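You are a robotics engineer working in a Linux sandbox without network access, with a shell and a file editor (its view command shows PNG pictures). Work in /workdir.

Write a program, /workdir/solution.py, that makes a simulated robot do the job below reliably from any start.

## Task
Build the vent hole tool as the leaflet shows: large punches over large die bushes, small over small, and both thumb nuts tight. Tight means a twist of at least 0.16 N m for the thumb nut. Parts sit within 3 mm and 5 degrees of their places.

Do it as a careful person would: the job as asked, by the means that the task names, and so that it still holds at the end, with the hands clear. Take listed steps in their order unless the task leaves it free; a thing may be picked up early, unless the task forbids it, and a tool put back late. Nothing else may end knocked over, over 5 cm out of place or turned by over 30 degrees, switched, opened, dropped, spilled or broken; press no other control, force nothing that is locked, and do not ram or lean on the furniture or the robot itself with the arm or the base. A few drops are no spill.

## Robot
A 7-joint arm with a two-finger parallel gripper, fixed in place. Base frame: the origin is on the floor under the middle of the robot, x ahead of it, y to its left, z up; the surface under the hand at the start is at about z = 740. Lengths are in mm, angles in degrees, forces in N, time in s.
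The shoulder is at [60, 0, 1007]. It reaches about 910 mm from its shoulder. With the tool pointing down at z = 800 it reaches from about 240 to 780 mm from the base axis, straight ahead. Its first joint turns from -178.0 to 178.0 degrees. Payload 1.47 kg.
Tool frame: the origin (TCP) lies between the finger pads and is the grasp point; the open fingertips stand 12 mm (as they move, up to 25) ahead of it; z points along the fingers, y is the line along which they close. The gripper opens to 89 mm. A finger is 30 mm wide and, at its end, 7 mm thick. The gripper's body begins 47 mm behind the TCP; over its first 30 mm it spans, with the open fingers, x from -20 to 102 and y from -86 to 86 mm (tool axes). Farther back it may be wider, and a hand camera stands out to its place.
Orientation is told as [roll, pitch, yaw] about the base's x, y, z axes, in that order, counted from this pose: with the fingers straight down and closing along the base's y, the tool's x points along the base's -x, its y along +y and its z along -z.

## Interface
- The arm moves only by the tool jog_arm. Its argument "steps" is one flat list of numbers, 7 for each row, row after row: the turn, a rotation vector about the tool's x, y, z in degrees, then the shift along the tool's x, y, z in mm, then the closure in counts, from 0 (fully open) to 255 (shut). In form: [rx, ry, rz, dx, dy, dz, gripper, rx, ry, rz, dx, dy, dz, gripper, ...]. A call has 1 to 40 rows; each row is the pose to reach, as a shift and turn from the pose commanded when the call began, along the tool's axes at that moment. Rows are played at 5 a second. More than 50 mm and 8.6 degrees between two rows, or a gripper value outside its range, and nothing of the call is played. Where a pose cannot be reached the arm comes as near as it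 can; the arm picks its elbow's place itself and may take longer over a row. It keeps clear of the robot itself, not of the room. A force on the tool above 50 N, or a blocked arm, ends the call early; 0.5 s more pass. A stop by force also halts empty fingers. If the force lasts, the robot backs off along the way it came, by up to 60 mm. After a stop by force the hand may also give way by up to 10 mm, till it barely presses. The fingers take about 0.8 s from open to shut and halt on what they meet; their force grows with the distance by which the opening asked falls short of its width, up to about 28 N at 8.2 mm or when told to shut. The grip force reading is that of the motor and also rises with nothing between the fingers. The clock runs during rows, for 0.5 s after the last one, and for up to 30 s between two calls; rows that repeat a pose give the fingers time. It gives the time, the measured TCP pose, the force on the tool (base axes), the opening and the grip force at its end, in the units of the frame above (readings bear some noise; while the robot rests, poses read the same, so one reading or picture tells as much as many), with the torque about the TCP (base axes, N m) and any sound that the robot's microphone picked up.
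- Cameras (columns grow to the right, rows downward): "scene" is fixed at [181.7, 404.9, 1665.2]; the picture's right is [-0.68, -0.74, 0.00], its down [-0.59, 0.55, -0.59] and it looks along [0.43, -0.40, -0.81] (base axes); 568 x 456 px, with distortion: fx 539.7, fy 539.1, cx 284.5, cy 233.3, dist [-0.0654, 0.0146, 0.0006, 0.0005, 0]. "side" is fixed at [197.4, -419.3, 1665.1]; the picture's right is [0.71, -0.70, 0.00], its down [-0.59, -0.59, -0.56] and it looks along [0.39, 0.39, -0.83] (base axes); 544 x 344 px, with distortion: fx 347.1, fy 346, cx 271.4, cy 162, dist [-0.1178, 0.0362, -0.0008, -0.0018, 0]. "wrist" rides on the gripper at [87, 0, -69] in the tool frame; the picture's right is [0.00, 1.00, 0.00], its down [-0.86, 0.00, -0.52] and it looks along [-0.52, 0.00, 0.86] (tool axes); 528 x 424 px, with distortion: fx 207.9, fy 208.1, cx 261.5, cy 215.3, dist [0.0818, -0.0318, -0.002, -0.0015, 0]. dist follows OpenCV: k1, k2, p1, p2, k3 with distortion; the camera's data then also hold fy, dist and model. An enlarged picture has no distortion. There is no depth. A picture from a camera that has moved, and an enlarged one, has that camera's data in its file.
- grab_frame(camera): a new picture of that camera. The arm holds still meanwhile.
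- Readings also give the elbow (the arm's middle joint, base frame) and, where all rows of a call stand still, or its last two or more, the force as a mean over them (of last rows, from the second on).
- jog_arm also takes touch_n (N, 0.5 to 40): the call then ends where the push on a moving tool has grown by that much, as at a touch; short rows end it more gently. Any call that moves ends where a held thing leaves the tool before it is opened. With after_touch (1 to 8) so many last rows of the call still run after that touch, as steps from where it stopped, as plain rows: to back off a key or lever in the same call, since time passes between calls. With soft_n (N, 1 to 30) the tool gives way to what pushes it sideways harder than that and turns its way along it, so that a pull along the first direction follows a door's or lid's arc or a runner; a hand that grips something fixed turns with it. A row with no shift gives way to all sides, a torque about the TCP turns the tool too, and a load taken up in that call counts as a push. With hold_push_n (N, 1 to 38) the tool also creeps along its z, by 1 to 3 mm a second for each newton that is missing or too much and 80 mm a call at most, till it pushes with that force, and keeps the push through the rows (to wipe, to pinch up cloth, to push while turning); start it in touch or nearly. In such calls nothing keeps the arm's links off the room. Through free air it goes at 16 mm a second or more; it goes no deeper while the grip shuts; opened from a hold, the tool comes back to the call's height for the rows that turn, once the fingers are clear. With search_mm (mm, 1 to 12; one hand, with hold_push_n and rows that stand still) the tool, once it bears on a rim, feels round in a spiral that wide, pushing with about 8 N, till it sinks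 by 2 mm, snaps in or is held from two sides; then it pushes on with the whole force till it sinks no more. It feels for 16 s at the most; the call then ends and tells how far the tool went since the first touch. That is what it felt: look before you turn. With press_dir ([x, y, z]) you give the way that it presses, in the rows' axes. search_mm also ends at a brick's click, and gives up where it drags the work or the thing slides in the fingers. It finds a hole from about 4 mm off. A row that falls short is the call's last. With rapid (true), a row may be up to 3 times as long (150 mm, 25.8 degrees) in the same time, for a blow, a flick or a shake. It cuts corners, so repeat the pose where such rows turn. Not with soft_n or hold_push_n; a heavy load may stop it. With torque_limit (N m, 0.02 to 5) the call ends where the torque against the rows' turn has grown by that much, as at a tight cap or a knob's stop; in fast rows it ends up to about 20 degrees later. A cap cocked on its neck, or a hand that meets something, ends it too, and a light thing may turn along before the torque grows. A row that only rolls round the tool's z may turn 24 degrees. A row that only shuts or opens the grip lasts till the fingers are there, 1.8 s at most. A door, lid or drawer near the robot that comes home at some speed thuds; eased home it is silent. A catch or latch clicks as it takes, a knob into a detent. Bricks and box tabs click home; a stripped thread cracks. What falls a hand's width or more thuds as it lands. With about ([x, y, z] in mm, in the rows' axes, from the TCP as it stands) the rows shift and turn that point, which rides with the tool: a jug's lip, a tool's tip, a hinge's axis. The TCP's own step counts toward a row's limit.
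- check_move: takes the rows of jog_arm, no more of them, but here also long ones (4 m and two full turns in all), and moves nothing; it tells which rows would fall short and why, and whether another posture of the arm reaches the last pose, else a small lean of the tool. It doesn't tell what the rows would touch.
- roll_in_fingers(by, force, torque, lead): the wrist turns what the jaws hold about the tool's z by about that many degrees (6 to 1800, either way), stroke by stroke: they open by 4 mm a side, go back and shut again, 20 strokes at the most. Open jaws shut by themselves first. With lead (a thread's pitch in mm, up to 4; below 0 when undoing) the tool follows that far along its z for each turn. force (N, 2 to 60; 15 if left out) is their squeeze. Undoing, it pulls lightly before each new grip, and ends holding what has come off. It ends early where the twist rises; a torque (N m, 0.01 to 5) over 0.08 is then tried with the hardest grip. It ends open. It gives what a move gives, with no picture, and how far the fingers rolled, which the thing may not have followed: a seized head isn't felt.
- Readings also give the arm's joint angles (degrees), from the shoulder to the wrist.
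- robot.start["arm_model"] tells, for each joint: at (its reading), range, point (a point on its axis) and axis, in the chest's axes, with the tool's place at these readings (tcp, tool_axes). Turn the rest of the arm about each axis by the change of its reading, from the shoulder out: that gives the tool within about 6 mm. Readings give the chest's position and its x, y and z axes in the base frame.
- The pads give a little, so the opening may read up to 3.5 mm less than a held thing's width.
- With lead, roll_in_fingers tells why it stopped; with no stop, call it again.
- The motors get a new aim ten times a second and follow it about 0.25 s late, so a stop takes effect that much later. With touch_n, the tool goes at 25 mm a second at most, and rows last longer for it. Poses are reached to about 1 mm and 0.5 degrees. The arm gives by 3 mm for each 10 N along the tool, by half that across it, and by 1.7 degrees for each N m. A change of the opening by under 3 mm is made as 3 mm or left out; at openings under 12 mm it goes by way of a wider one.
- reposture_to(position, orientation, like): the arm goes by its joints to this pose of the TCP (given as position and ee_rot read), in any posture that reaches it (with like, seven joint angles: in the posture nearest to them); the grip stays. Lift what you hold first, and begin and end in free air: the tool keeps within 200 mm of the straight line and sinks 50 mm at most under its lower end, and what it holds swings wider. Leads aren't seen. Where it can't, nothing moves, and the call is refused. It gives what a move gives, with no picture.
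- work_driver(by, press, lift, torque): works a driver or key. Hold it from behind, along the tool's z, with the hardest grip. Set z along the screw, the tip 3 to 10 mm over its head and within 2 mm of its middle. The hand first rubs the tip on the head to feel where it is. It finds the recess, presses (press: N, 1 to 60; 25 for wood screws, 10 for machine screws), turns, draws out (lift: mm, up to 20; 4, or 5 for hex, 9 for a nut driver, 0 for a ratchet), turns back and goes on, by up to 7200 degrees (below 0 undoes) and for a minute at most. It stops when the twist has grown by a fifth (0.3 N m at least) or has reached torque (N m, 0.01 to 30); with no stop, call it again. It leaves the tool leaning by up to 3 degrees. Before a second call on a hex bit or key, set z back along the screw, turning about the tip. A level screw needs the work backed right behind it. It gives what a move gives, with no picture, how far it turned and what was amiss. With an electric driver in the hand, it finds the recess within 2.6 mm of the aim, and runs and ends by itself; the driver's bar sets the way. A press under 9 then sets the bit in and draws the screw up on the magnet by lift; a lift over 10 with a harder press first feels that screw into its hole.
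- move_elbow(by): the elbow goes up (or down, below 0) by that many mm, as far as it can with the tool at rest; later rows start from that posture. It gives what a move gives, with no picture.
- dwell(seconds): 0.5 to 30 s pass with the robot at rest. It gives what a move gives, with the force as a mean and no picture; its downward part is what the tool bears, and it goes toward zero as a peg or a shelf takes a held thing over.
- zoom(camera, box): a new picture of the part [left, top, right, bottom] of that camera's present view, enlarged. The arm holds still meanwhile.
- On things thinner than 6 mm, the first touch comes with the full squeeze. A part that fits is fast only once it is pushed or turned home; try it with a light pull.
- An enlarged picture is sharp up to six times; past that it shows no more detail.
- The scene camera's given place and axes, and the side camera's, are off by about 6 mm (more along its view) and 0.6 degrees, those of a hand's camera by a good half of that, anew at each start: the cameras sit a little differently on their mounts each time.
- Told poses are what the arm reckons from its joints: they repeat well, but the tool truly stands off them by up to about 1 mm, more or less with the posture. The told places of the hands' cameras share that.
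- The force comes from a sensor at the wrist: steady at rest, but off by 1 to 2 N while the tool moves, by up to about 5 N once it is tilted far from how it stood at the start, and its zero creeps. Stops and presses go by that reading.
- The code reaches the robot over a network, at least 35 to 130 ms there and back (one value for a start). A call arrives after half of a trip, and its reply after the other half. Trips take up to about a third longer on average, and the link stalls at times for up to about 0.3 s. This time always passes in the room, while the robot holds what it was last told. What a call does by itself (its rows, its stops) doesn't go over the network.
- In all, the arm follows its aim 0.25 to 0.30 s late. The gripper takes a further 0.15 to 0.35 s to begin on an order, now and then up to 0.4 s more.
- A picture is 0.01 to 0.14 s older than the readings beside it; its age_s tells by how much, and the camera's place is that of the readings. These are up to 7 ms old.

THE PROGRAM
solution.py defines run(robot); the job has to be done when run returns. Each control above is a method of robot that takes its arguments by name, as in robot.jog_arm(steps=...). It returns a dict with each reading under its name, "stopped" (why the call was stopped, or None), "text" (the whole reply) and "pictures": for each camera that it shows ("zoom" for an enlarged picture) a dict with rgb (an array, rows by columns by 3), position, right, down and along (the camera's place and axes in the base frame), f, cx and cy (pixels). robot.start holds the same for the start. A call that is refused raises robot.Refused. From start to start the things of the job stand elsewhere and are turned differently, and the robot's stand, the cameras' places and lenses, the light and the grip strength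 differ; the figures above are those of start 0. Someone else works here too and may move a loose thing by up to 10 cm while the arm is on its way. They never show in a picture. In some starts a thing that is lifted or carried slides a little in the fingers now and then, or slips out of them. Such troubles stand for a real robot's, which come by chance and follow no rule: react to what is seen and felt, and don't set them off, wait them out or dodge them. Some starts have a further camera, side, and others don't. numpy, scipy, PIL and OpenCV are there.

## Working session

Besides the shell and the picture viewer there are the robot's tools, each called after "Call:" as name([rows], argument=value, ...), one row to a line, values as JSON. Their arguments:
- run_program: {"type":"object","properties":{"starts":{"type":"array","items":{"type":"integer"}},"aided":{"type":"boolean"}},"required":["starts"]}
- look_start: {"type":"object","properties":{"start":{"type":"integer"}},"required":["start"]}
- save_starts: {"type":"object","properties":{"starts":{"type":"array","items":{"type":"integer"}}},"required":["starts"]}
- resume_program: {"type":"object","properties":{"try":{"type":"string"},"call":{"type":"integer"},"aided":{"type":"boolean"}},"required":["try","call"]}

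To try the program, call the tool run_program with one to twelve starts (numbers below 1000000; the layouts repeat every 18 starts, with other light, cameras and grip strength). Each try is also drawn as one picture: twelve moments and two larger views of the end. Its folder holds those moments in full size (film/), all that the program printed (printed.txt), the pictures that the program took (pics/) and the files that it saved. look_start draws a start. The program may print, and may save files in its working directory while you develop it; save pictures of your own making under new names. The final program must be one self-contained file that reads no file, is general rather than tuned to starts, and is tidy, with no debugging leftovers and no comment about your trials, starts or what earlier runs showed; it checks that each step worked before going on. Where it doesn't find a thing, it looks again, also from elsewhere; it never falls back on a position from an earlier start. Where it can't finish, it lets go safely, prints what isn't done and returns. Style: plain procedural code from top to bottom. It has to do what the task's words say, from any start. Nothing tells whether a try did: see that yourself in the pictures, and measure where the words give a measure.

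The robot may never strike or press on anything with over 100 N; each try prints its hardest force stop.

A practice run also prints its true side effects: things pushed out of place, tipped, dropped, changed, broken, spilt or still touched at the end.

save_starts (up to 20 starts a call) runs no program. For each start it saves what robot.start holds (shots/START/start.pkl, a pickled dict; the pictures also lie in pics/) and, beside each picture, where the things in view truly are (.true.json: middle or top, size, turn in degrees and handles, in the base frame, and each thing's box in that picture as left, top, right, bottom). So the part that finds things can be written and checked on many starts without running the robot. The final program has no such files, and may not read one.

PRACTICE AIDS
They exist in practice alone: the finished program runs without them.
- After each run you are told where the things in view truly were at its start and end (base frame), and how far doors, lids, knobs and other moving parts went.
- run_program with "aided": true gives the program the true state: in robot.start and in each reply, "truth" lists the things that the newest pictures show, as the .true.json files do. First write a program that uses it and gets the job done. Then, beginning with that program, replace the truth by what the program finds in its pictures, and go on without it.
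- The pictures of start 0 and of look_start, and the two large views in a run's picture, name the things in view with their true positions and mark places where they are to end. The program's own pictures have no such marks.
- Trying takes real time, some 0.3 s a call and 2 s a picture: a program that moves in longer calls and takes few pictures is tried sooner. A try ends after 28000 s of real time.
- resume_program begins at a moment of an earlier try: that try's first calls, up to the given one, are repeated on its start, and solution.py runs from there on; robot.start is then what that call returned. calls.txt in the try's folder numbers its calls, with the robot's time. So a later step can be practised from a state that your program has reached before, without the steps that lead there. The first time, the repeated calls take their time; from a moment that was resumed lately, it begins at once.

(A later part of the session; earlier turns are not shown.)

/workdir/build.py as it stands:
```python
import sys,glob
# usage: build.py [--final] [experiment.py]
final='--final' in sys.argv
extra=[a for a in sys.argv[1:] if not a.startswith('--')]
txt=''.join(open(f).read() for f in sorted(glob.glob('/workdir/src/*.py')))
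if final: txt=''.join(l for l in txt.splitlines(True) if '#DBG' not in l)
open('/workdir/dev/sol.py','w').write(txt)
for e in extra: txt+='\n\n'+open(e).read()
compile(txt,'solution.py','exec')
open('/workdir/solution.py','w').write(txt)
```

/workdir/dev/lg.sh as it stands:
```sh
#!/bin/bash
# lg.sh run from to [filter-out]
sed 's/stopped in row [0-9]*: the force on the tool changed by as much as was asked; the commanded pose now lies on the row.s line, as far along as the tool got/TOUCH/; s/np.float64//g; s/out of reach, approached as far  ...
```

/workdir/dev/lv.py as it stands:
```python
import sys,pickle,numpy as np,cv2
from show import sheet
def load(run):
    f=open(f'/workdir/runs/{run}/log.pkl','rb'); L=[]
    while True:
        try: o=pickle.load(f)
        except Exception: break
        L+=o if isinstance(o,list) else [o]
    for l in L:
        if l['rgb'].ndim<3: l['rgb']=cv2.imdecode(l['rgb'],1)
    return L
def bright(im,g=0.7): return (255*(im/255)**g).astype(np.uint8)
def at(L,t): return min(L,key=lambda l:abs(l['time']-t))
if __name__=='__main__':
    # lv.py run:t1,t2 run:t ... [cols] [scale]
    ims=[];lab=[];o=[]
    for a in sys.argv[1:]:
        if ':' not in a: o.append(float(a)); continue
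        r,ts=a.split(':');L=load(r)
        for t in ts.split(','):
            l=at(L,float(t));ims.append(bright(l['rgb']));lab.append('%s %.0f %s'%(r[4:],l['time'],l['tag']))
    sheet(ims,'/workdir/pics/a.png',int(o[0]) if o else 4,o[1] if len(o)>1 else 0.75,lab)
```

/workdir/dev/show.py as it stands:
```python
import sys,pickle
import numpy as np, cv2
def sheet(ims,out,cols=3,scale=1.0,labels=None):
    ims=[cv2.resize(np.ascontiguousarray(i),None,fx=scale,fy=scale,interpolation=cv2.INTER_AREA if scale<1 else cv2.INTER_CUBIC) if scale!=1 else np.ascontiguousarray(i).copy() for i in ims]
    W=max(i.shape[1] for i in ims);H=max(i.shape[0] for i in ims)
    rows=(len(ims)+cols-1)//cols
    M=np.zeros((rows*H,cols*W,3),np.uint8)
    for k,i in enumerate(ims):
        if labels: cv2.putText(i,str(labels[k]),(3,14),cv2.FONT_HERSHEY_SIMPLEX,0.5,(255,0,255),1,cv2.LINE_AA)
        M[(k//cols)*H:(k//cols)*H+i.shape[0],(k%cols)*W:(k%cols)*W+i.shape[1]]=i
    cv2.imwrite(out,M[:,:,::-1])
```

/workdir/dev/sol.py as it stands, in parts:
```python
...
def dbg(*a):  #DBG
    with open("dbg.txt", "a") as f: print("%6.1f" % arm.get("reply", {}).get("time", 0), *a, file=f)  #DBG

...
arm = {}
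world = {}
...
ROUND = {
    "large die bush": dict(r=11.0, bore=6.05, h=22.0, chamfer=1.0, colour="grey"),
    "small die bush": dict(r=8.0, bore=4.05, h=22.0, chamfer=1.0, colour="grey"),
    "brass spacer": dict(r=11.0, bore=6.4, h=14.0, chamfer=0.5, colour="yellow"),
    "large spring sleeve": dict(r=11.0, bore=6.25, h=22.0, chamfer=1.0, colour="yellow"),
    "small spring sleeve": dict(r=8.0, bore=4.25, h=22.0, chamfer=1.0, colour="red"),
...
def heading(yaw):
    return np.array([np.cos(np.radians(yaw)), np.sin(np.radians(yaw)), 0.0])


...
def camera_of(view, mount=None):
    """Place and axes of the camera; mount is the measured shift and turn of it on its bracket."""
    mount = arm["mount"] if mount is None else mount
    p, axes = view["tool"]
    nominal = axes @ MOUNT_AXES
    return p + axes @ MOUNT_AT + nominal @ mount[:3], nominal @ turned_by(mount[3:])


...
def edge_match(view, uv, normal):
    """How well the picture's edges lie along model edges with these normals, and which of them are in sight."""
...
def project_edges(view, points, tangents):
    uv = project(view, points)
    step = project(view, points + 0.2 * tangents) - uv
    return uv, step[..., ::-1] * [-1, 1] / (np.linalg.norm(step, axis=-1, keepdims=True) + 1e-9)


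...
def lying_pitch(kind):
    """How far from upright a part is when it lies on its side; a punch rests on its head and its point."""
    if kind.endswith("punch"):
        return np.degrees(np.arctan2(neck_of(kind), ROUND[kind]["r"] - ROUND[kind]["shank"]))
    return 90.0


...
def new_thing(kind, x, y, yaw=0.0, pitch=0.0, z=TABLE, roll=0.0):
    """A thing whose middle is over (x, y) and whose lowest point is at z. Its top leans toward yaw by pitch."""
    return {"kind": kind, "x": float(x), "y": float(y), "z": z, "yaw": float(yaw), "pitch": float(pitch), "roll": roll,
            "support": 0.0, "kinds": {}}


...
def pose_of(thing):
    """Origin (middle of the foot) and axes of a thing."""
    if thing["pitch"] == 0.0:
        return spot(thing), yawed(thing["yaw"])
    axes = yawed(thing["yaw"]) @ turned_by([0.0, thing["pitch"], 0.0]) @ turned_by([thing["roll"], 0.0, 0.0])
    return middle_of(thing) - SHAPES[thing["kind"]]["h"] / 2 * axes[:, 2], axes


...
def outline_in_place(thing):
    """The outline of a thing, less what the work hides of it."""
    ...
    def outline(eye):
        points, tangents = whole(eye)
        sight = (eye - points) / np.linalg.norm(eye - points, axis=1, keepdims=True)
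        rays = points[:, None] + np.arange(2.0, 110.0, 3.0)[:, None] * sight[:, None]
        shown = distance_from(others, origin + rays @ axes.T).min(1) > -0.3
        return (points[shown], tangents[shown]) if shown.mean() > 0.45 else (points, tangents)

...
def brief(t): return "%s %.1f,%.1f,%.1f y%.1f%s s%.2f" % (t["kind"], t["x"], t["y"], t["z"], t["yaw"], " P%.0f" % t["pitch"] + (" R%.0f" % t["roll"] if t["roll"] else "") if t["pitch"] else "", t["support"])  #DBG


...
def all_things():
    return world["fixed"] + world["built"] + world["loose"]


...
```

View /workdir/pics/a.png

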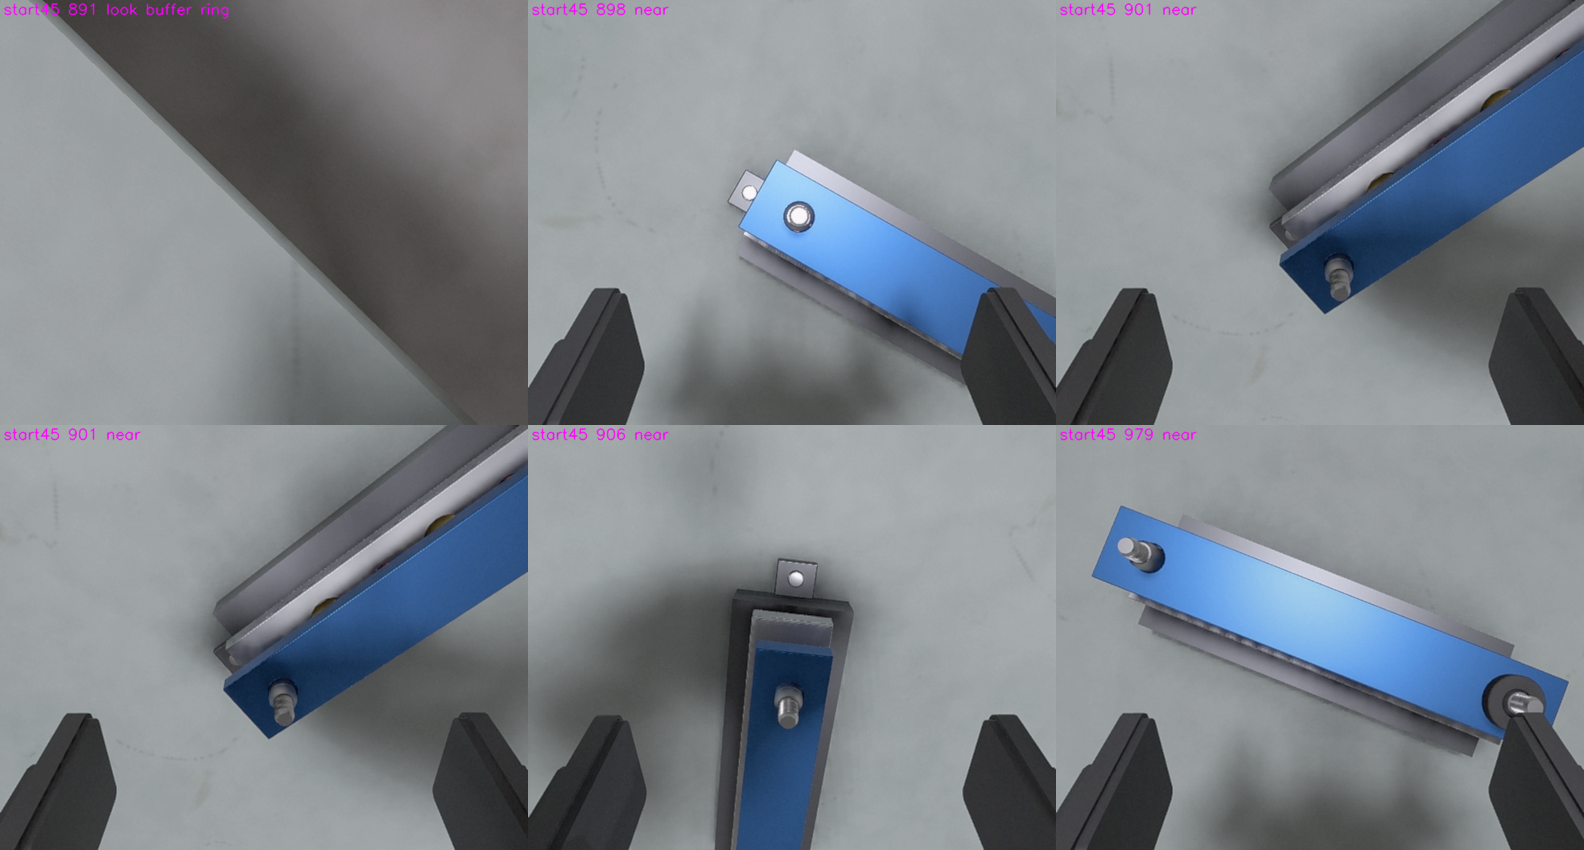

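View /workdir/runs/025_start45/film/07_1032s.png

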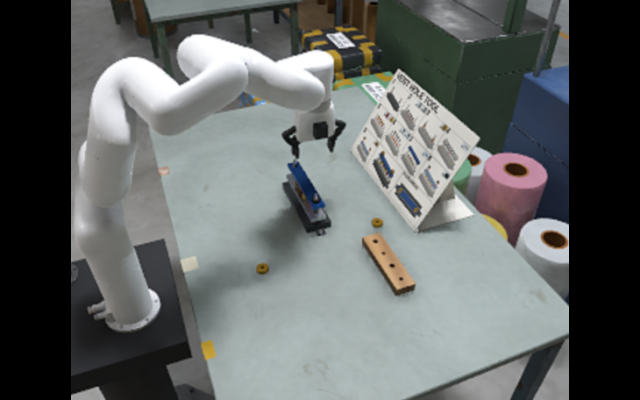

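```bash
cd /workdir/dev; cat dd.py; cat t22.py; cat t17.py | head -40; cat wrap.py; cat inject.py
```

```text
import sol,sys; from sol import *
from lv import load,bright,at
def dataset(s):
    run=f'014_start{s}'
    a,w=pickle.load(open(f'../runs/{run}/state00.pkl','rb')); arm.update(a); world.update(w)
    drops,TR=pickle.load(open(f'../runs/{run}/drops.pkl','rb')); L=load(run)
    first={(x['name'],tuple(x['centre'])) for t,tr in TR if t<45 for x in tr}
    last={(x['name'],tuple(np.round(np.array(x['centre'])/4))):x for t,tr in TR if t>drops[-1][3] for x in tr}
    T=[x for x in last.values() if not any(n==x['name'] and np.linalg.norm(np.array(c)-x['centre'])<3 for n,c in first)]
    S=[v for v in L if v['tag']=='survey']
    return L,T,S[:18],[S[18:36],S[36:54]],drops
from t17 import *
import resource
def state_at(run,t):
    for f in sorted(glob.glob(f'../runs/{run}/state*.pkl')):
        a,w=pickle.load(open(f,'rb'))
        if a['reply']['time']>=t-0.01: break
    arm.update(a); world.update(w)
    for th in all_things()+world['seats']+[world['leaflet'] or {}]: th.setdefault('roll',0.0); th.setdefault('pitch',0.0)
if __name__=='__main__':
  ims=[];lab=[]
  for run in sys.argv[1:]:
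    L=[l for l in load(run) if l['tag'] and l['tag'].startswith('near ')]
    for k in range(0,len(L),3):
        V=L[k:k+3]; kind=V[0]['tag'][5:]; state_at(run,V[2]['time'])
        t=time.time(); print(run,V[0]['time'],kind); f=find_anyhow(V,kind,world['falls'][-1],all_things()); print('      %.1fs'%(time.time()-t),[brief(x)[11:] for x in world['dbg'][:5]])
        ims+=overlay(V,f[:1],1.0); lab+=[run[4:]+kind]*3
  sheet(ims,'/workdir/pics/a.png',6,0.6,lab); print(resource.getrusage(resource.RUSAGE_SELF).ru_maxrss//1000)
from t15 import *
from lv import bright; from show import sheet
def overlay(views,things,z=1.5):
    ims=[]
    for v in views:
        im=cv2.resize(bright(v['rgb']),None,fx=z,fy=z)
        for x,col in zip(things,((0,255,0),(255,0,0),(0,0,255))):
            o,A=pose_of(x); pts,_=outline_in_place(x)((camera_of(v)[0]-o)@A)
            for u in project(v,o+pts@A.T): cv2.circle(im,tuple(np.int32(np.round((u+0.5)*z-0.5))),1,col,-1)
        ims.append(im)
    return ims
if __name__=='__main__':
    run='016_start29'; L=load(run); state_before(run,388)
    V=[l for l in L if 370<l['time']<389]; print([(l['tag'],l['time']) for l in V])
    th=new_thing('large die bush',576.8,384.3,21.4,90,748.8)
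    best=[]
    rng=np.random.default_rng(0)
    for k in range(30):
        g=new_thing('large die bush',574+rng.normal()*2,382+rng.normal()*2,rng.choice([20,200])+rng.normal()*10,rng.uniform(60,90),750+rng.normal()*2)
        f=refine_freely(V,refine_freely(V,g,(3.0,2.0)),(1.5,0.8,0.5)); best.append(f)
    best.sort(key=lambda t:-t['support']); print('\n'.join(brief(t) for t in best[:8]))
    f=refine_freely(V,refine_freely(V,th,(6.0,2.0)),(1.5,0.8,0.5)); print(brief(f))
    sheet(overlay(V,[best[0],f]),'/workdir/pics/a.png',3,0.7,['']*3)
RESUME = None
class Counted:
    def __init__(self, robot, count=0):
        self.robot, self.count, self.start, self.Refused = robot, count, robot.start, robot.Refused
    def __getattr__(self, name):
        def call(**k):
            self.count += 1
            return getattr(self.robot, name)(**k)
        return call
_run = run
def run(robot):
    robot = Counted(robot)
    try:
        if RESUME:
            path = RESUME
            if path == "auto":
                import glob
                def off(f):
                    r = pickle.load(open(f, "rb"))[0]["reply"]
                    return np.abs(np.array(r["position"]) - robot.start["position"]).sum() + 0.01 * abs(r["time"] - robot.start["time"])
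                path = min(open("/workdir/dev/resume.txt").read().split(), key=off); print(path, off(path))
            a, w = pickle.load(open(path, "rb")); arm.update(a); world.update({"misses": [], **w}); take_reply(robot.start)
            if "resumed" in globals(): resumed(robot)
            else: print("undone", build(robot))
        else:
            _run(robot)
    except Exception:
        dbg(traceback.format_exc()); print("EXC", traceback.format_exc()[-300:])
    import resource; print("mem", resource.getrusage(resource.RUSAGE_SELF).ru_maxrss // 1000, "built", len(world["built"]), "surveys", world["surveys"], "t", arm["reply"]["time"])
# drops injected into the natural flow
INJ = dict(left=4, p=0.3, kinds=None, rng=None, hover=0.1, weight={"punch guide": 2.3, "striker bar": 2.3, "large die bush": 0.1, "small die bush": 0.1, "brass spacer": 0.3, "large spring sleeve": 0.2, "small spring sleeve": 0.2, "large punch": 0.4, "small punch": 0.4})
_play = play
def play(robot, poses, **options):
    if INJ["rng"] is None: INJ["rng"] = np.random.default_rng(int(robot.start["pictures"]["wrist"]["rgb"].sum()) % 100000 + 1)
    rng = INJ["rng"]
    import inspect
    callers = [f.function for f in inspect.stack()[1:4]]
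    if (arm["held"] and not arm["lost"] and callers[0] == "travel" and "line_up" in callers and INJ["left"] and 4 < len(poses) < 37
            and (INJ["kinds"] is None or arm["held"][0] in INJ["kinds"]) and rng.random() < INJ["p"] * INJ["weight"].get(arm["held"][0], 1.0)):
        INJ["left"] -= 1; INJ["weight"][arm["held"][0]] = 0.15
        at_hover = rng.random() < INJ.get("hover", 0.15)
        poses = poses + [poses[-1]] * 3
        cut = len(poses) - 2 if at_hover else int(rng.integers(0, len(poses) - 4))
        p0, axes0 = arm["aim"]; flat = []
        for i, (p, axes) in enumerate(poses[:cut + 3]):
            flat += [*Rotation.from_matrix(axes0.T @ axes).as_rotvec(degrees=True), *(axes0.T @ (p - p0)), arm["grip"] if i < cut else counts(held_span() + 10)]
        take_reply(robot.jog_arm(steps=[float(v) for v in flat]))
        hold_still(robot, 1)
        arm["lost"] = True
        dbg("INJECT", arm["held"][0], "hover" if at_hover else "%d/%d" % (cut, len(poses)), told_pose()[0])
        return "the held thing left the tool"
    return _play(robot, poses, **options)
```

```bash
cd /workdir; grep -h " look " runs/01[6-9]*/dbg.txt runs/02*/dbg.txt | grep -- "-> buffer ring" | grep -E "\-> buffer ring [^[]* P[0-9]+" | awk '{print}' | cut -c1-150 | head -80; echo; grep -l "taken" runs/02*/dbg.txt | wc -l; grep -h "set down buffer ring" runs/01[6-9]*/dbg.txt runs/02*/dbg.txt | cut -c1-150
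```

```text
 593.2  look small die bush 735.5,35.0,740.0 y24.0 P90 s0.59 -> buffer ring 733.5,36.0,740.0 y108.0 P90 s0.61 ['small die bush 734.5,35.5,740.0 y20.0 
 878.2  look small punch 813.5,97.5,744.6 y50.5 P132 s0.40 -> buffer ring 820.9,101.2,766.6 y172.5 P69 s0.24 ['small punch 813.1,96.6,745.4 y102.4 P12
 635.2  look large punch 852.5,246.5,740.0 y192.0 P84 s0.34 -> buffer ring 849.0,244.0,740.0 y96.0 P90 s0.49 ['buffer ring 867.0,245.5,740.0 y92.0 P90
 647.9  look large punch 255.5,362.0,740.0 y180.0 P84 s0.36 -> buffer ring 268.0,368.5,740.0 y0.0 P90 s0.50 ['small punch 268.5,376.0,740.0 y264.0 P84
 660.3  look large punch 242.0,194.0,740.0 y264.0 P84 s0.33 -> buffer ring 236.0,184.0,740.0 y0.0 P90 s0.34 []
 291.5  look buffer ring 503.0,-77.5,740.0 y0.0 P90 s0.37 -> buffer ring 497.5,-71.5,740.0 y36.0 P90 s0.39 ['small die bush 490.0,-88.5,740.0 y12.0 P9
 298.8  look buffer ring 200.0,-278.5,740.0 y0.0 P90 s0.48 -> buffer ring 189.0,-277.0,740.0 y0.0 P90 s0.38 ['small punch 188.5,-285.0,740.0 y92.0 P84
 301.5  look buffer ring 200.0,-296.5,740.0 y0.0 P90 s0.44 -> buffer ring 189.0,-307.5,740.0 y0.0 P90 s0.38 ['buffer ring 189.5,-290.5,740.0 y0.0 P90 
 347.4  look buffer ring 465.2,-10.5,749.3 y136.3 s0.42 -> buffer ring 465.1,-10.0,745.5 y-137.1 P10 s0.49 ['large die bush 464.0,-10.2,734.5 y-9.9 s0
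 143.0  look large die bush 839.0,-29.5,740.0 y168.0 P90 s0.30 -> buffer ring 842.0,-26.0,740.0 y92.0 P90 s0.52 ['large die bush 839.5,-33.0,740.0 y17
 152.1  look large die bush 278.0,-190.0,740.0 y84.0 P90 s0.32 -> buffer ring 275.5,-209.5,740.0 y0.0 P90 s0.51 ['buffer ring 275.5,-189.0,740.0 y0.0 
1149.8  look large punch 813.2,-38.6,798.8 y165.1 P126 s0.66 -> buffer ring 812.0,-40.3,797.1 y172.8 P73 s0.47 ['large die bush 817.1,-41.3,840.0 y-10
1166.3  look large punch 832.8,-54.5,762.9 y169.0 P132 s0.54 -> buffer ring 834.9,-45.8,747.5 y171.1 P90 s0.54 ['large die bush 829.2,-59.4,792.1 y171
1184.0  look buffer ring 834.9,-45.8,747.5 y171.1 P90 s0.54 -> buffer ring 834.4,-43.9,768.0 y171.4 P90 s0.53 ['large die bush 842.5,-43.0,771.5 y-10.
1226.3  look buffer ring 834.4,-43.9,768.0 y171.4 P90 s0.53 -> buffer ring 836.2,-40.3,751.4 y170.9 P90 s0.52 ['large die bush 829.6,-44.4,808.3 y172.
1265.0  look buffer ring 836.2,-40.3,751.4 y170.9 P90 s0.52 -> buffer ring 835.6,-38.0,768.3 y171.0 P90 s0.53 ['large die bush 843.1,-42.5,757.9 y172.
1303.5  look buffer ring 835.6,-38.0,768.3 y171.0 P90 s0.53 -> buffer ring 836.2,-37.9,753.7 y170.9 P90 s0.49 ['large die bush 832.8,-41.9,789.0 y-10.
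1339.8  look buffer ring 836.2,-37.9,753.7 y170.9 P90 s0.49 -> buffer ring 835.8,-37.6,767.9 y171.2 P90 s0.55 ['large die bush 829.2,-41.6,774.9 y-9.6
1375.2  look buffer ring 835.8,-37.6,767.9 y171.2 P90 s0.55 -> buffer ring 836.4,-36.2,756.0 y171.1 P90 s0.47 ['large die bush 829.9,-33.7,775.5 y171.
 184.2  look large die bush 243.5,-184.0,740.0 y60.0 P90 s0.35 -> buffer ring 237.0,-198.5,740.0 y0.0 P90 s0.28 []
 198.3  look large die bush 237.5,-202.0,740.0 y84.0 P90 s0.34 -> buffer ring 236.0,-216.5,740.0 y0.0 P90 s0.35 []
 332.6  look large die bush 458.4,496.4,739.9 y-85.9 P11 s0.38 -> buffer ring 457.1,497.7,740.1 y-69.2 P8 s0.72 ['large die bush 456.4,498.3,727.1 y-5
 361.1  look large die bush 793.6,261.3,773.4 y-111.5 P71 s0.60 -> buffer ring 812.7,257.6,755.6 y-87.6 P90 s0.47 ['large die bush 788.8,250.2,736.8 y
 870.9  look buffer ring 801.5,408.5,740.0 y108.0 P90 s0.38 -> buffer ring 805.0,406.0,740.0 y92.0 P90 s0.54 ['large die bush 803.0,399.0,740.0 y176.0
 874.2  look buffer ring 805.0,406.0,740.0 y92.0 P90 s0.54 -> buffer ring 804.5,406.0,740.0 y92.0 P90 s0.54 ['large die bush 803.0,399.0,740.0 y176.0 
 903.1  look buffer ring 804.5,406.0,740.0 y92.0 P90 s0.54 -> buffer ring 805.0,406.0,740.0 y92.0 P90 s0.54 ['large die bush 803.0,399.0,740.0 y176.0 
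 930.1  look buffer ring 805.0,406.0,740.0 y92.0 P90 s0.54 -> buffer ring 805.0,406.0,740.0 y92.0 P90 s0.54 ['large die bush 803.0,399.0,740.0 y176.0 
 958.1  look buffer ring 805.0,406.0,740.0 y92.0 P90 s0.54 -> buffer ring 805.0,406.0,740.0 y92.0 P90 s0.54 ['large die bush 803.0,399.0,740.0 y176.0 
 985.7  look buffer ring 805.0,406.0,740.0 y92.0 P90 s0.54 -> buffer ring 805.0,406.0,740.0 y92.0 P90 s0.54 ['large die bush 803.0,399.0,740.0 y176.0 
1012.5  look buffer ring 805.0,406.0,740.0 y92.0 P90 s0.54 -> buffer ring 805.0,406.0,740.0 y92.0 P90 s0.53 ['large die bush 803.0,398.5,740.0 y176.0 
1055.7  look buffer ring 200.0,-293.5,740.0 y0.0 P90 s0.48 -> buffer ring 189.0,-308.0,740.0 y0.0 P90 s0.27 []
1064.9  look buffer ring 801.5,408.5,740.0 y108.0 P90 s0.40 -> buffer ring 804.5,406.0,740.0 y92.0 P90 s0.54 ['large die bush 803.0,399.0,740.0 y176.0
1068.1  look buffer ring 804.5,406.0,740.0 y92.0 P90 s0.54 -> buffer ring 805.0,406.0,740.0 y92.0 P90 s0.54 ['large die bush 803.0,399.0,740.0 y176.0 
1102.2  look buffer ring 805.0,406.0,740.0 y92.0 P90 s0.54 -> buffer ring 805.0,406.0,740.0 y92.0 P90 s0.54 ['large die bush 803.0,399.0,740.0 y176.0 
1130.3  look buffer ring 805.0,406.0,740.0 y92.0 P90 s0.54 -> buffer ring 805.0,406.0,740.0 y92.0 P90 s0.54 ['large die bush 803.0,399.0,740.0 y176.0 
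1157.4  look buffer ring 805.0,406.0,740.0 y92.0 P90 s0.54 -> buffer ring 805.0,405.5,740.0 y92.0 P90 s0.53 ['large die bush 803.0,398.5,740.0 y176.0 
1183.7  look buffer ring 805.0,405.5,740.0 y92.0 P90 s0.53 -> buffer ring 805.0,406.0,740.0 y92.0 P90 s0.53 ['large die bush 803.0,399.0,740.0 y176.0 
 868.4  look buffer ring 801.5,407.0,740.0 y96.0 P90 s0.37 -> buffer ring 804.5,405.5,740.0 y92.0 P90 s0.54 ['large die bush 803.0,398.5,740.0 y176.0 
 875.6  look buffer ring 386.0,-289.0,740.0 y168.0 P90 s0.39 -> buffer ring 381.0,-288.5,740.0 y176.0 P90 s0.38 ['small die bush 383.0,-286.5,740.0 y8
 879.5  look buffer ring 498.5,-428.5,740.0 y84.0 P90 s0.39 -> buffer ring 512.0,-429.0,740.0 y92.0 P90 s0.42 ['buffer ring 486.5,-429.0,740.0 y88.0 P
 888.1  look buffer ring 458.0,-427.0,740.0 y84.0 P90 s0.38 -> buffer ring 456.0,-428.5,740.0 y88.0 P90 s0.41 ['buffer ring 471.5,-429.0,740.0 y92.0 P
 890.9  look buffer ring 480.5,-428.5,740.0 y84.0 P90 s0.38 -> buffer ring 484.0,-429.0,740.0 y88.0 P90 s0.42 ['small punch 474.0,-428.5,740.0 y352.0 
 930.9  look buffer ring 578.3,240.8,773.5 y-2.4 P90 s0.42 -> buffer ring 576.5,241.7,774.5 y-1.0 P90 s0.36 ['large die bush 584.4,238.3,760.8 y0.7 P9
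 960.3  look buffer ring 577.1,268.8,772.4 y175.3 P90 s0.40 -> buffer ring 574.4,264.3,774.1 y178.4 P90 s0.34 ['small die bush 570.3,266.6,773.2 y173.
1031.6  look buffer ring 591.2,197.1,745.4 y0.0 P90 s0.52 -> buffer ring 587.6,200.3,766.3 y175.4 P74 s0.29 ['large die bush 587.6,192.1,749.3 y179.9 
1075.2  look buffer ring 777.8,31.3,765.9 y0.2 P63 s0.72 -> buffer ring 787.8,39.3,742.7 y0.0 P90 s0.33 ['small die bush 782.1,37.5,743.3 y0.2 P90 s0.
1091.4  look buffer ring 801.1,24.3,770.3 y-0.6 P61 s0.57 -> buffer ring 800.8,25.2,749.5 y179.7 P90 s0.57 ['small die bush 808.3,26.0,760.9 y0.5 P34 
1107.5  look buffer ring 800.8,25.2,749.5 y179.7 P90 s0.57 -> buffer ring 801.6,29.6,745.0 y-0.5 P90 s0.40 ['small die bush 804.5,24.4,749.9 y3.7 P61 
1147.7  look buffer ring 200.0,-292.0,740.0 y0.0 P90 s0.42 -> buffer ring 189.5,-306.5,740.0 y0.0 P90 s0.28 []
1150.7  look buffer ring 200.0,-274.0,740.0 y0.0 P90 s0.39 -> buffer ring 189.5,-288.5,740.0 y0.0 P90 s0.31 []
1156.0  look buffer ring 465.5,-424.0,740.0 y84.0 P90 s0.40 -> buffer ring 478.0,-428.0,740.0 y92.0 P90 s0.41 ['buffer ring 460.5,-428.0,740.0 y88.0 P
1161.1  look buffer ring 854.0,-418.0,740.0 y84.0 P90 s0.42 -> buffer ring 841.5,-428.0,740.0 y92.0 P90 s0.43 ['buffer ring 857.0,-427.5,740.0 y92.0 P
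1166.8  look buffer ring 386.0,-290.5,740.0 y168.0 P90 s0.41 -> buffer ring 380.5,-288.5,740.0 y176.0 P90 s0.38 ['small die bush 382.0,-286.5,740.0 y8
1207.8  look buffer ring 578.1,270.6,775.6 y-0.9 P90 s0.44 -> buffer ring 574.5,264.2,774.6 y178.0 P90 s0.36 ['large die bush 578.2,270.5,789.9 y-180.
1234.8  look buffer ring 592.3,256.6,742.4 y-0.1 P79 s0.40 -> buffer ring 591.2,264.8,740.0 y179.7 P90 s0.25 ['buffer ring 591.2,264.8,740.0 y179.7 P9
1302.7  look buffer ring 591.2,197.3,745.4 y-0.2 P90 s0.53 -> buffer ring 590.4,191.9,753.6 y178.9 P90 s0.31 ['large die bush 585.2,192.2,740.0 y178.8
1348.6  look buffer ring 779.7,34.3,762.1 y0.4 P65 s0.70 -> buffer ring 798.4,29.6,730.0 y179.1 P75 s0.33 ['large die bush 781.8,28.2,740.0 y0.0 P90 s
1365.9  look buffer ring 785.5,12.4,751.3 y-1.0 P62 s0.60 -> buffer ring 787.9,19.8,740.0 y0.4 P90 s0.30 ['small die bush 782.1,16.0,743.7 y0.2 P90 s0
1401.1  look buffer ring 849.5,443.0,740.0 y120.0 P90 s0.51 -> buffer ring 849.5,443.0,740.0 y120.0 P90 s0.00 []
1407.1  look buffer ring 318.5,395.0,740.0 y0.0 P90 s0.38 -> buffer ring 309.5,388.5,740.0 y168.0 P90 s0.35 ['small die bush 311.5,389.0,740.0 y60.0 P
1412.5  look buffer ring 801.5,407.0,740.0 y96.0 P90 s0.38 -> buffer ring 805.0,406.0,740.0 y92.0 P90 s0.54 ['large die bush 803.0,399.0,740.0 y176.0 
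1417.5  look buffer ring 654.5,8.0,740.0 y108.0 P90 s0.35 -> buffer ring 654.5,8.0,740.0 y108.0 P90 s0.00 []
1423.1  look buffer ring 872.0,-430.0,740.0 y84.0 P90 s0.48 -> buffer ring 866.0,-428.0,740.0 y92.0 P90 s0.41 ['large die bush 860.5,-434.5,740.0 y92.
1457.5  look buffer ring 578.2,240.8,774.0 y-1.7 P90 s0.42 -> buffer ring 575.5,253.0,774.1 y6.7 P90 s0.35 ['small punch 572.8,240.1,767.5 y3.7 P69 s0
1598.8  look buffer ring 773.6,30.6,773.4 y0.0 P64 s0.68 -> buffer ring 788.1,26.7,723.9 y-180.0 P90 s0.35 ['large die bush 782.2,26.9,726.2 y-180.0 P
1616.6  look buffer ring 782.7,18.4,756.1 y-0.4 P62 s0.59 -> buffer ring 787.9,29.8,740.0 y0.0 P90 s0.31 ['large die bush 782.0,29.6,740.0 y0.0 P90 s0
1626.3  look buffer ring 805.0,406.0,740.0 y92.0 P90 s0.54 -> buffer ring 805.0,406.0,740.0 y92.0 P90 s0.54 ['large die bush 803.5,399.0,740.0 y176.0 
1657.2  look buffer ring 801.5,408.5,740.0 y108.0 P90 s0.42 -> buffer ring 804.5,405.5,740.0 y92.0 P90 s0.54 ['large die bush 803.0,398.5,740.0 y176.0
1665.3  look buffer ring 200.0,-256.0,740.0 y0.0 P90 s0.41 -> buffer ring 189.5,-270.0,740.0 y0.0 P90 s0.32 []
1668.4  look buffer ring 200.0,-286.0,740.0 y0.0 P90 s0.41 -> buffer ring 189.5,-300.5,740.0 y0.0 P90 s0.28 []
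1671.5  look buffer ring 200.0,-328.0,740.0 y0.0 P90 s0.43 -> buffer ring 200.0,-328.0,740.0 y0.0 P90 s0.00 []
1674.4  look buffer ring 200.0,-304.0,740.0 y0.0 P90 s0.41 -> buffer ring 189.5,-318.5,740.0 y0.0 P90 s0.25 []
1699.1  look buffer ring 810.8,260.8,767.9 y-14.8 P90 s0.63 -> buffer ring 811.5,264.4,761.2 y174.6 P90 s0.66 ['small die bush 816.8,260.6,757.8 y174.
1710.4  look buffer ring 798.0,381.2,745.7 y178.5 P90 s0.52 -> buffer ring 798.5,388.6,743.3 y180.0 P81 s0.51 ['large die bush 806.1,380.6,761.9 y180.
1747.2  look buffer ring 591.3,200.9,747.2 y0.9 P90 s0.49 -> buffer ring 576.0,199.8,740.0 y-179.8 P90 s0.36 ['large die bush 583.7,195.7,748.9 y175.8
1772.6  look buffer ring 591.2,105.0,742.5 y-3.7 P90 s0.47 -> buffer ring 591.2,104.0,740.0 y-0.8 P90 s0.26 ['small die bush 585.9,106.8,740.0 y-179.1
1806.0  look buffer ring 777.6,30.4,766.5 y0.0 P63 s0.69 -> buffer ring 787.7,28.3,740.0 y0.1 P90 s0.31 ['large die bush 783.0,24.2,759.3 y-0.1 P90 s0
1823.3  look buffer ring 790.0,3.6,789.4 y-0.2 P61 s0.55 -> buffer ring 790.6,11.4,753.7 y-179.3 P90 s0.29 ['large die bush 784.6,0.2,751.8 y-180.0 P9
1833.7  look buffer ring 804.5,405.5,740.0 y92.0 P90 s0.54 -> buffer ring 805.0,405.5,740.0 y92.0 P90 s0.53 ['large die bush 803.5,398.5,740.0 y176.0 
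1866.0  look buffer ring 801.5,407.0,740.0 y108.0 P90 s0.37 -> buffer ring 804.5,406.0,740.0 y92.0 P90 s0.54 ['large die bush 802.5,399.0,740.0 y176.0

17
1631.9  set down buffer ring 713.6,91.9,740.0 y188.0 s0.00 [ 0.22 -0.16 -0.9 ] tilt 12
 969.4  set down buffer ring 653.2,289.3,740.0 y206.0 s0.00 [-0.17  0.18 -0.7 ] tilt 12
1154.9  set down buffer ring 582.1,-54.9,740.0 y174.0 s0.00 [ 0.82 -0.38 -1.1 ] tilt 12
1206.4  set down buffer ring 380.2,79.8,740.0 y254.0 s0.00 [ 0.09 -0.37 -1.3 ] tilt 24
 682.7  set down buffer ring 705.6,-137.2,740.0 y168.0 s0.00 [ 0.19 -0.2  12.37] tilt 49
1253.4  set down buffer ring 685.8,-156.0,740.0 y166.0 s0.00 [ 0.32  0.3  -1.  ] tilt -2
1291.0  set down buffer ring 695.2,-112.0,740.0 y170.0 s0.00 [-0.15  0.09 -0.74] tilt -3
1328.7  set down buffer ring 669.0,-85.6,740.0 y172.0 s0.00 [ 0.27 -0.82 -1.5 ] tilt -2
1363.2  set down buffer ring 695.2,-112.0,740.0 y170.0 s0.00 [ 0.   -0.37 -2.  ] tilt 0
 798.7  set down buffer ring 635.5,-256.2,740.0 y156.0 s0.00 [ 0.07 -0.08 -1.3 ] tilt 24
 744.1  set down buffer ring 582.1,-54.9,740.0 y174.0 s0.00 [-0.01 -0.27 -0.8 ] tilt 12
 799.7  set down buffer ring 464.5,197.3,740.0 y206.0 s0.00 [ 0.6   0.04 -0.4 ] tilt -2
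 822.8  set down buffer ring 443.7,170.8,740.0 y204.0 s0.00 [ 0.1  -0.07 -1.16] tilt -2
 846.4  set down buffer ring 416.3,158.6,740.0 y204.0 s0.00 [ 0.22  0.11 -1.12] tilt -2
 870.0  set down buffer ring 388.9,146.4,740.0 y204.0 s0.00 [-0.23  0.23 -1.61] tilt -2
 894.3  set down buffer ring 412.4,128.3,740.0 y200.0 s0.00 [ 0.07 -0.23 -0.69] tilt -2
 918.2  set down buffer ring 434.9,107.5,740.0 y196.0 s0.00 [ 0.38  0.09 -2.4 ] tilt 0
 942.2  set down buffer ring 412.4,128.3,740.0 y200.0 s0.00 [-0.22 -0.36 -0.32] tilt -2
 966.9  set down buffer ring 384.2,118.0,740.0 y200.0 s0.00 [ 0.1  -0.54  0.38] tilt -2
 995.6  set down buffer ring 412.4,128.3,740.0 y200.0 s0.00 [0.33 0.2  0.  ] tilt 0
1020.2  set down buffer ring 406.1,99.2,740.0 y196.0 s0.00 [ 0.3  -0.09 -0.72] tilt -2
1044.1  set down buffer ring 377.2,91.0,740.0 y196.0 s0.00 [ 0.28 -0.85 -1.8 ] tilt 0
1069.8  set down buffer ring 409.3,87.1,740.0 y194.0 s0.00 [-0.18  0.09  0.2 ] tilt 0
 865.7  set down buffer ring 710.0,114.6,740.0 y190.0 s0.00 [ 0.16  0.43 -0.1 ] tilt -0
1113.0  set down buffer ring 458.8,-70.3,740.0 y170.0 s0.00 [ 0.62  0.17 -1.  ] tilt 0
2447.6  set down buffer ring 662.9,268.4,740.0 y264.0 P90 s0.00 [  0.11   0.3  -11.07] tilt 45
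```

```bash
cd /workdir; grep -l "set down buffer ring 443.7" runs/*/dbg.txt; W=190 dev/lg.sh 025_start45 2380 2480; R=$(grep -l "set down buffer ring 443.7" runs/*/dbg.txt | head -1); R=$(basename $(dirname $R)); W=170 dev/lg.sh $R 770 830; cat runs/025_start45/printed.txt
```

```text
runs/021_start46/dbg.txt
2387.3  look buffer ring 777.7,32.3,765.8 y0.4 P64 s0.71 -> buffer ring 789.1,29.8,755.7 y-0.0 P90 s0.29 ['large die bush 781.9,29.8,740.0 y0.1 P90 s0.23']
2406.2  look buffer ring 781.3,5.8,759.3 y-0.6 P63 s0.59 -> buffer ring 796.7,4.8,717.7 y-0.1 P90 s0.33 ['large die bush 781.6,20.0,723.7 y0.1 P90 s0.25']
2406.2 STEP 17 buffer ring try 13 call 631
2419.6  look buffer ring 805.3,359.9,830.8 y-7.0 P90 s0.49 -> buffer ring 811.8,356.6,804.4 y-6.4 P90 s0.62 ['large die bush 805.2,357.6,815.4 y-6.5 P90 s0.29']
2432.3  grasp room 4.2 cost 11.6 turn -32 tilt 45 slide -15 z 75.4 False
2436.9  taken gap 22.1 force 0.1 err [-0.13  0.22  0.23]
2442.7  held [0.94] s-0.05 [-0.86 -1.46] s-0.05 gap 22.1 force 0.0
2447.6  set down buffer ring 662.9,268.4,740.0 y264.0 P90 s0.00 [  0.11   0.3  -11.07] tilt 45
2452.0 STEP 17 buffer ring try 14 call 650
2454.7  look buffer ring 662.9,268.4,740.0 y264.0 P90 s1.00 -> buffer ring 662.9,268.4,740.0 y264.0 P90 s0.00 []
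2454.7 STEP 17 buffer ring try 15 call 652
2473.9 seek buffer ring [' 801.5,407.0,740.0 y96.0 P90 s0.37', ' 849.5,443.0,740.0 y120.0 P90 s0.50', ' 218.0,546.5,740.0 y84.0 P90 s0.37', ' 237.5,-427.0,740.0 y84.0 P90 s0.35']
 773.5  look striker bar 531.7,342.5,740.0 y209.6 s0.93 -> striker bar 531.7,342.7,740.0 y389.8 s0.90 ['striker bar 531.7,342.7,740.0 y209.8 s0.90']
 773.5  no grasp
 775.5  look buffer ring 513.0,182.7,740.0 y0.0 s0.71 -> buffer ring 512.5,182.5,740.0 y0.0 s0.71 ['large die bush 513.9,183.1,740.0 y0.0 s0.64']
 783.3  grasp room 2.4 cost 3.3 turn 157 tilt 0 slide -6 z 2.0 True
 783.3  hover [0.5  0.31 0.  ] yaw 0.0 s0.60
 787.9  taken gap 21.1 force 3.0 err [-0.32  0.18  0.15]
 787.9    in hand [-0.4] s0.23
 795.2  held [-0.07] s0.28 [0.19 2.12] s0.40 gap 21.6 force 3.2
 795.2  SLID [0.19 2.12]
 796.1  held [0.] s0.42 [-0.02 -0.05] s0.41 gap 21.6 force 3.3
 799.7  set down buffer ring 464.5,197.3,740.0 y206.0 s0.00 [ 0.6   0.04 -0.4 ] tilt -2
 803.4 STEP 15 striker bar try 6 call 572
 806.2  look striker bar 531.7,342.7,740.0 y389.8 s0.90 -> striker bar 531.8,342.8,740.0 y389.9 s0.91 ['striker bar 531.8,342.8,740.0 y569.9 s0.91']
 806.2  no grasp
 808.3  look buffer ring 464.5,197.3,740.0 y206.0 s1.00 -> buffer ring 464.9,196.9,740.0 y206.0 s0.75 ['large die bush 466.4,197.9,740.0 y206.0 s0.68']
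 811.1  grasp room 6.0 cost 0.0 turn 0 tilt 0 slide 0 z 2.0 True
 811.1  hover [0.28 0.17 0.  ] yaw 0.0 s0.75
 815.4  taken gap 22.4 force 1.5 err [ 0.04 -0.14 -0.25]
 815.4    in hand [-0.6] s0.46
 818.0  held [-0.] s0.47 [0.12 2.14] s0.58 gap 22.4 force 0.8
 818.0  SLID [0.12 2.14]
 819.1  held [0.02] s0.58 [0.02 0.04] s0.58 gap 22.4 force 0.7
 822.8  set down buffer ring 443.7,170.8,740.0 y204.0 s0.00 [ 0.1  -0.07 -1.16] tilt -2
 826.5 STEP 15 striker bar try 7 call 594
 829.3  look striker bar 531.8,342.8,740.0 y389.9 s0.91 -> striker bar 531.3,342.7,740.0 y389.9 s0.90 ['striker bar 531.3,342.7,740.0 y569.9 s0.90']
 829.3  no grasp
/workdir/runs/021_start45/state0588.pkl 0.10000000000002274
undone ['buffer ring']
mem 544 built 17 surveys 13 t 2709.5
```

```bash
cd /workdir; cp -r src src_025; python3 build.py dev/wrap.py; cd dev; head -20 t15.py; cat > t30.py <<'EOF'
import sol,sys,re,glob; from sol import *
from lv import load
def weakest(views,thing):
    outline,(origin,axes)=outline_in_place(thing),pose_of(thing)
    out=[]
    for view in views:
        points,tangents=outline((camera_of(view)[0]-origin)@axes)
        uv,normal=project_edges(view,origin+points@axes.T,tangents@axes.T)
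        match,seen=edge_match(view,uv,normal)
        ws=[(normal@heading(a)[:2])**4 for a in np.arange(0,180,15.)]
        out.append(min((match*w).sum()/max((seen*w).sum(),1e-6) for w in ws))
    return np.mean(out)
rows=[]
for d in sorted(glob.glob('../runs/01[6-9]*')+glob.glob('../runs/02*')):
    run=d.split('/')[-1]
    try: lines=open(d+'/dbg.txt').read().split('\n')
    except: continue
    S=sorted(glob.glob(d+'/state*.pkl'))
    if not S: continue
    states=[pickle.load(open(f,'rb')) for f in S]
    L=[l for l in load(run) if l['tag'] and l['tag'].startswith('look')]
    for i,l in enumerate(lines):
        m=re.match(r'\s*([\d.]+)  look .* -> ([a-z ]+) (-?[\d.]+),(-?[\d.]+),(-?[\d.]+) y(-?[\d.]+)(?: P(-?\d+))?(?: R(-?\d+))? s(-?[\d.]+)',l)
        if not m or m[2] not in ROUND or float(m[9])<0.45 or not (m[7] or float(m[5])!=740): continue
        t=float(m[1]); th=new_thing(m[2],float(m[3]),float(m[4]),float(m[6]),float(m[7] or 0),float(m[5]))
        if abs(th['pitch']-lying_pitch(th['kind']))<1: th['pitch']=lying_pitch(th['kind'])
        a,w=([s for s in states if s[0]['reply']['time']<=t] or states[:1])[-1]; arm.update(a); world.update(w)
        for x in all_things(): x.setdefault('roll',0.0); x.setdefault('pitch',0.0)
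        V=[v for v in L if v['time']<=t+0.1]; k=len(V)-1
        V=V[-3:] if len(V)>=3 and np.linalg.norm(V[-3]['target']-V[-1]['target'])<0.01 and np.linalg.norm(V[-2]['target']-V[-1]['target'])<0.01 else V[-1:]
        nxt=' '.join(x[7:22] for x in lines[i+1:i+4])
        rows.append((weakest(V,th),float(m[9]),run,t,len(V),brief(th)[:-6],'TAKEN' if 'taken' in nxt else 'missed' if 'missed' in nxt else ''))
        for v in V:
            for key in ('smooth','edges','open'): v.pop(key,None)
rows.sort()
for r in rows: print('%.2f s%.2f %s %.0f v%d %s %s'%r)
EOF
python3 t30.py > t30.txt; wc -l t30.txt; grep -v "025_start45\|021_start45" t30.txt | head -70; echo; grep "025_start45\|021_start45" t30.txt | tail -8
```

```text
# find_anyhow on logged work views
import sol,sys,glob; from sol import *
from lv import load
sol.dbg=lambda *a:print('   ',*a)
def state_before(run,t):
    best=None
    for f in sorted(glob.glob(f'../runs/{run}/state*.pkl')):
        a,w=pickle.load(open(f,'rb'))
        if a['reply']['time']<=t: best=(a,w)
    a,w=best; arm.update(a); world.update(w)
    for th in all_things()+world['seats']:
        if 'pitch' not in th: th['pitch']=lying_pitch(th['kind']) if th['lying'] else 180.0*th['inverted']
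if __name__=='__main__':
  for run in sys.argv[1:]:
    L=[l for l in load(run) if l['tag']=='work']
    for k in range(0,min(len(L),int(12)),3):
        V=[L[k+1],L[k],L[k+2]]; state_before(run,V[0]['time'])
        if run.endswith('t9') and V[0]['time']>700: world['built']=[s for s in world['built'] if not(s['kind']=='large spring sleeve' and s['y']>240)]
        for kind in filter(is_short,ROUND):
            t=time.time(); print(run,V[0]['time'],kind); find_anyhow(V,kind,spot(world['base']),all_things()); print('      %.1fs'%(time.time()-t))
0 t30.txt
Traceback (most recent call last):
  File "/workdir/dev/t30.py", line 21, in <module>
    L=[l for l in load(run) if l['tag'] and l['tag'].startswith('look')]
                  ~~~~^^^^^
  File "/workdir/dev/lv.py", line 4, in load
    f=open(f'/workdir/runs/{run}/log.pkl','rb'); L=[]
FileNotFoundError: [Errno 2] No such file or directory: '/workdir/runs/016_start17/log.pkl'
```

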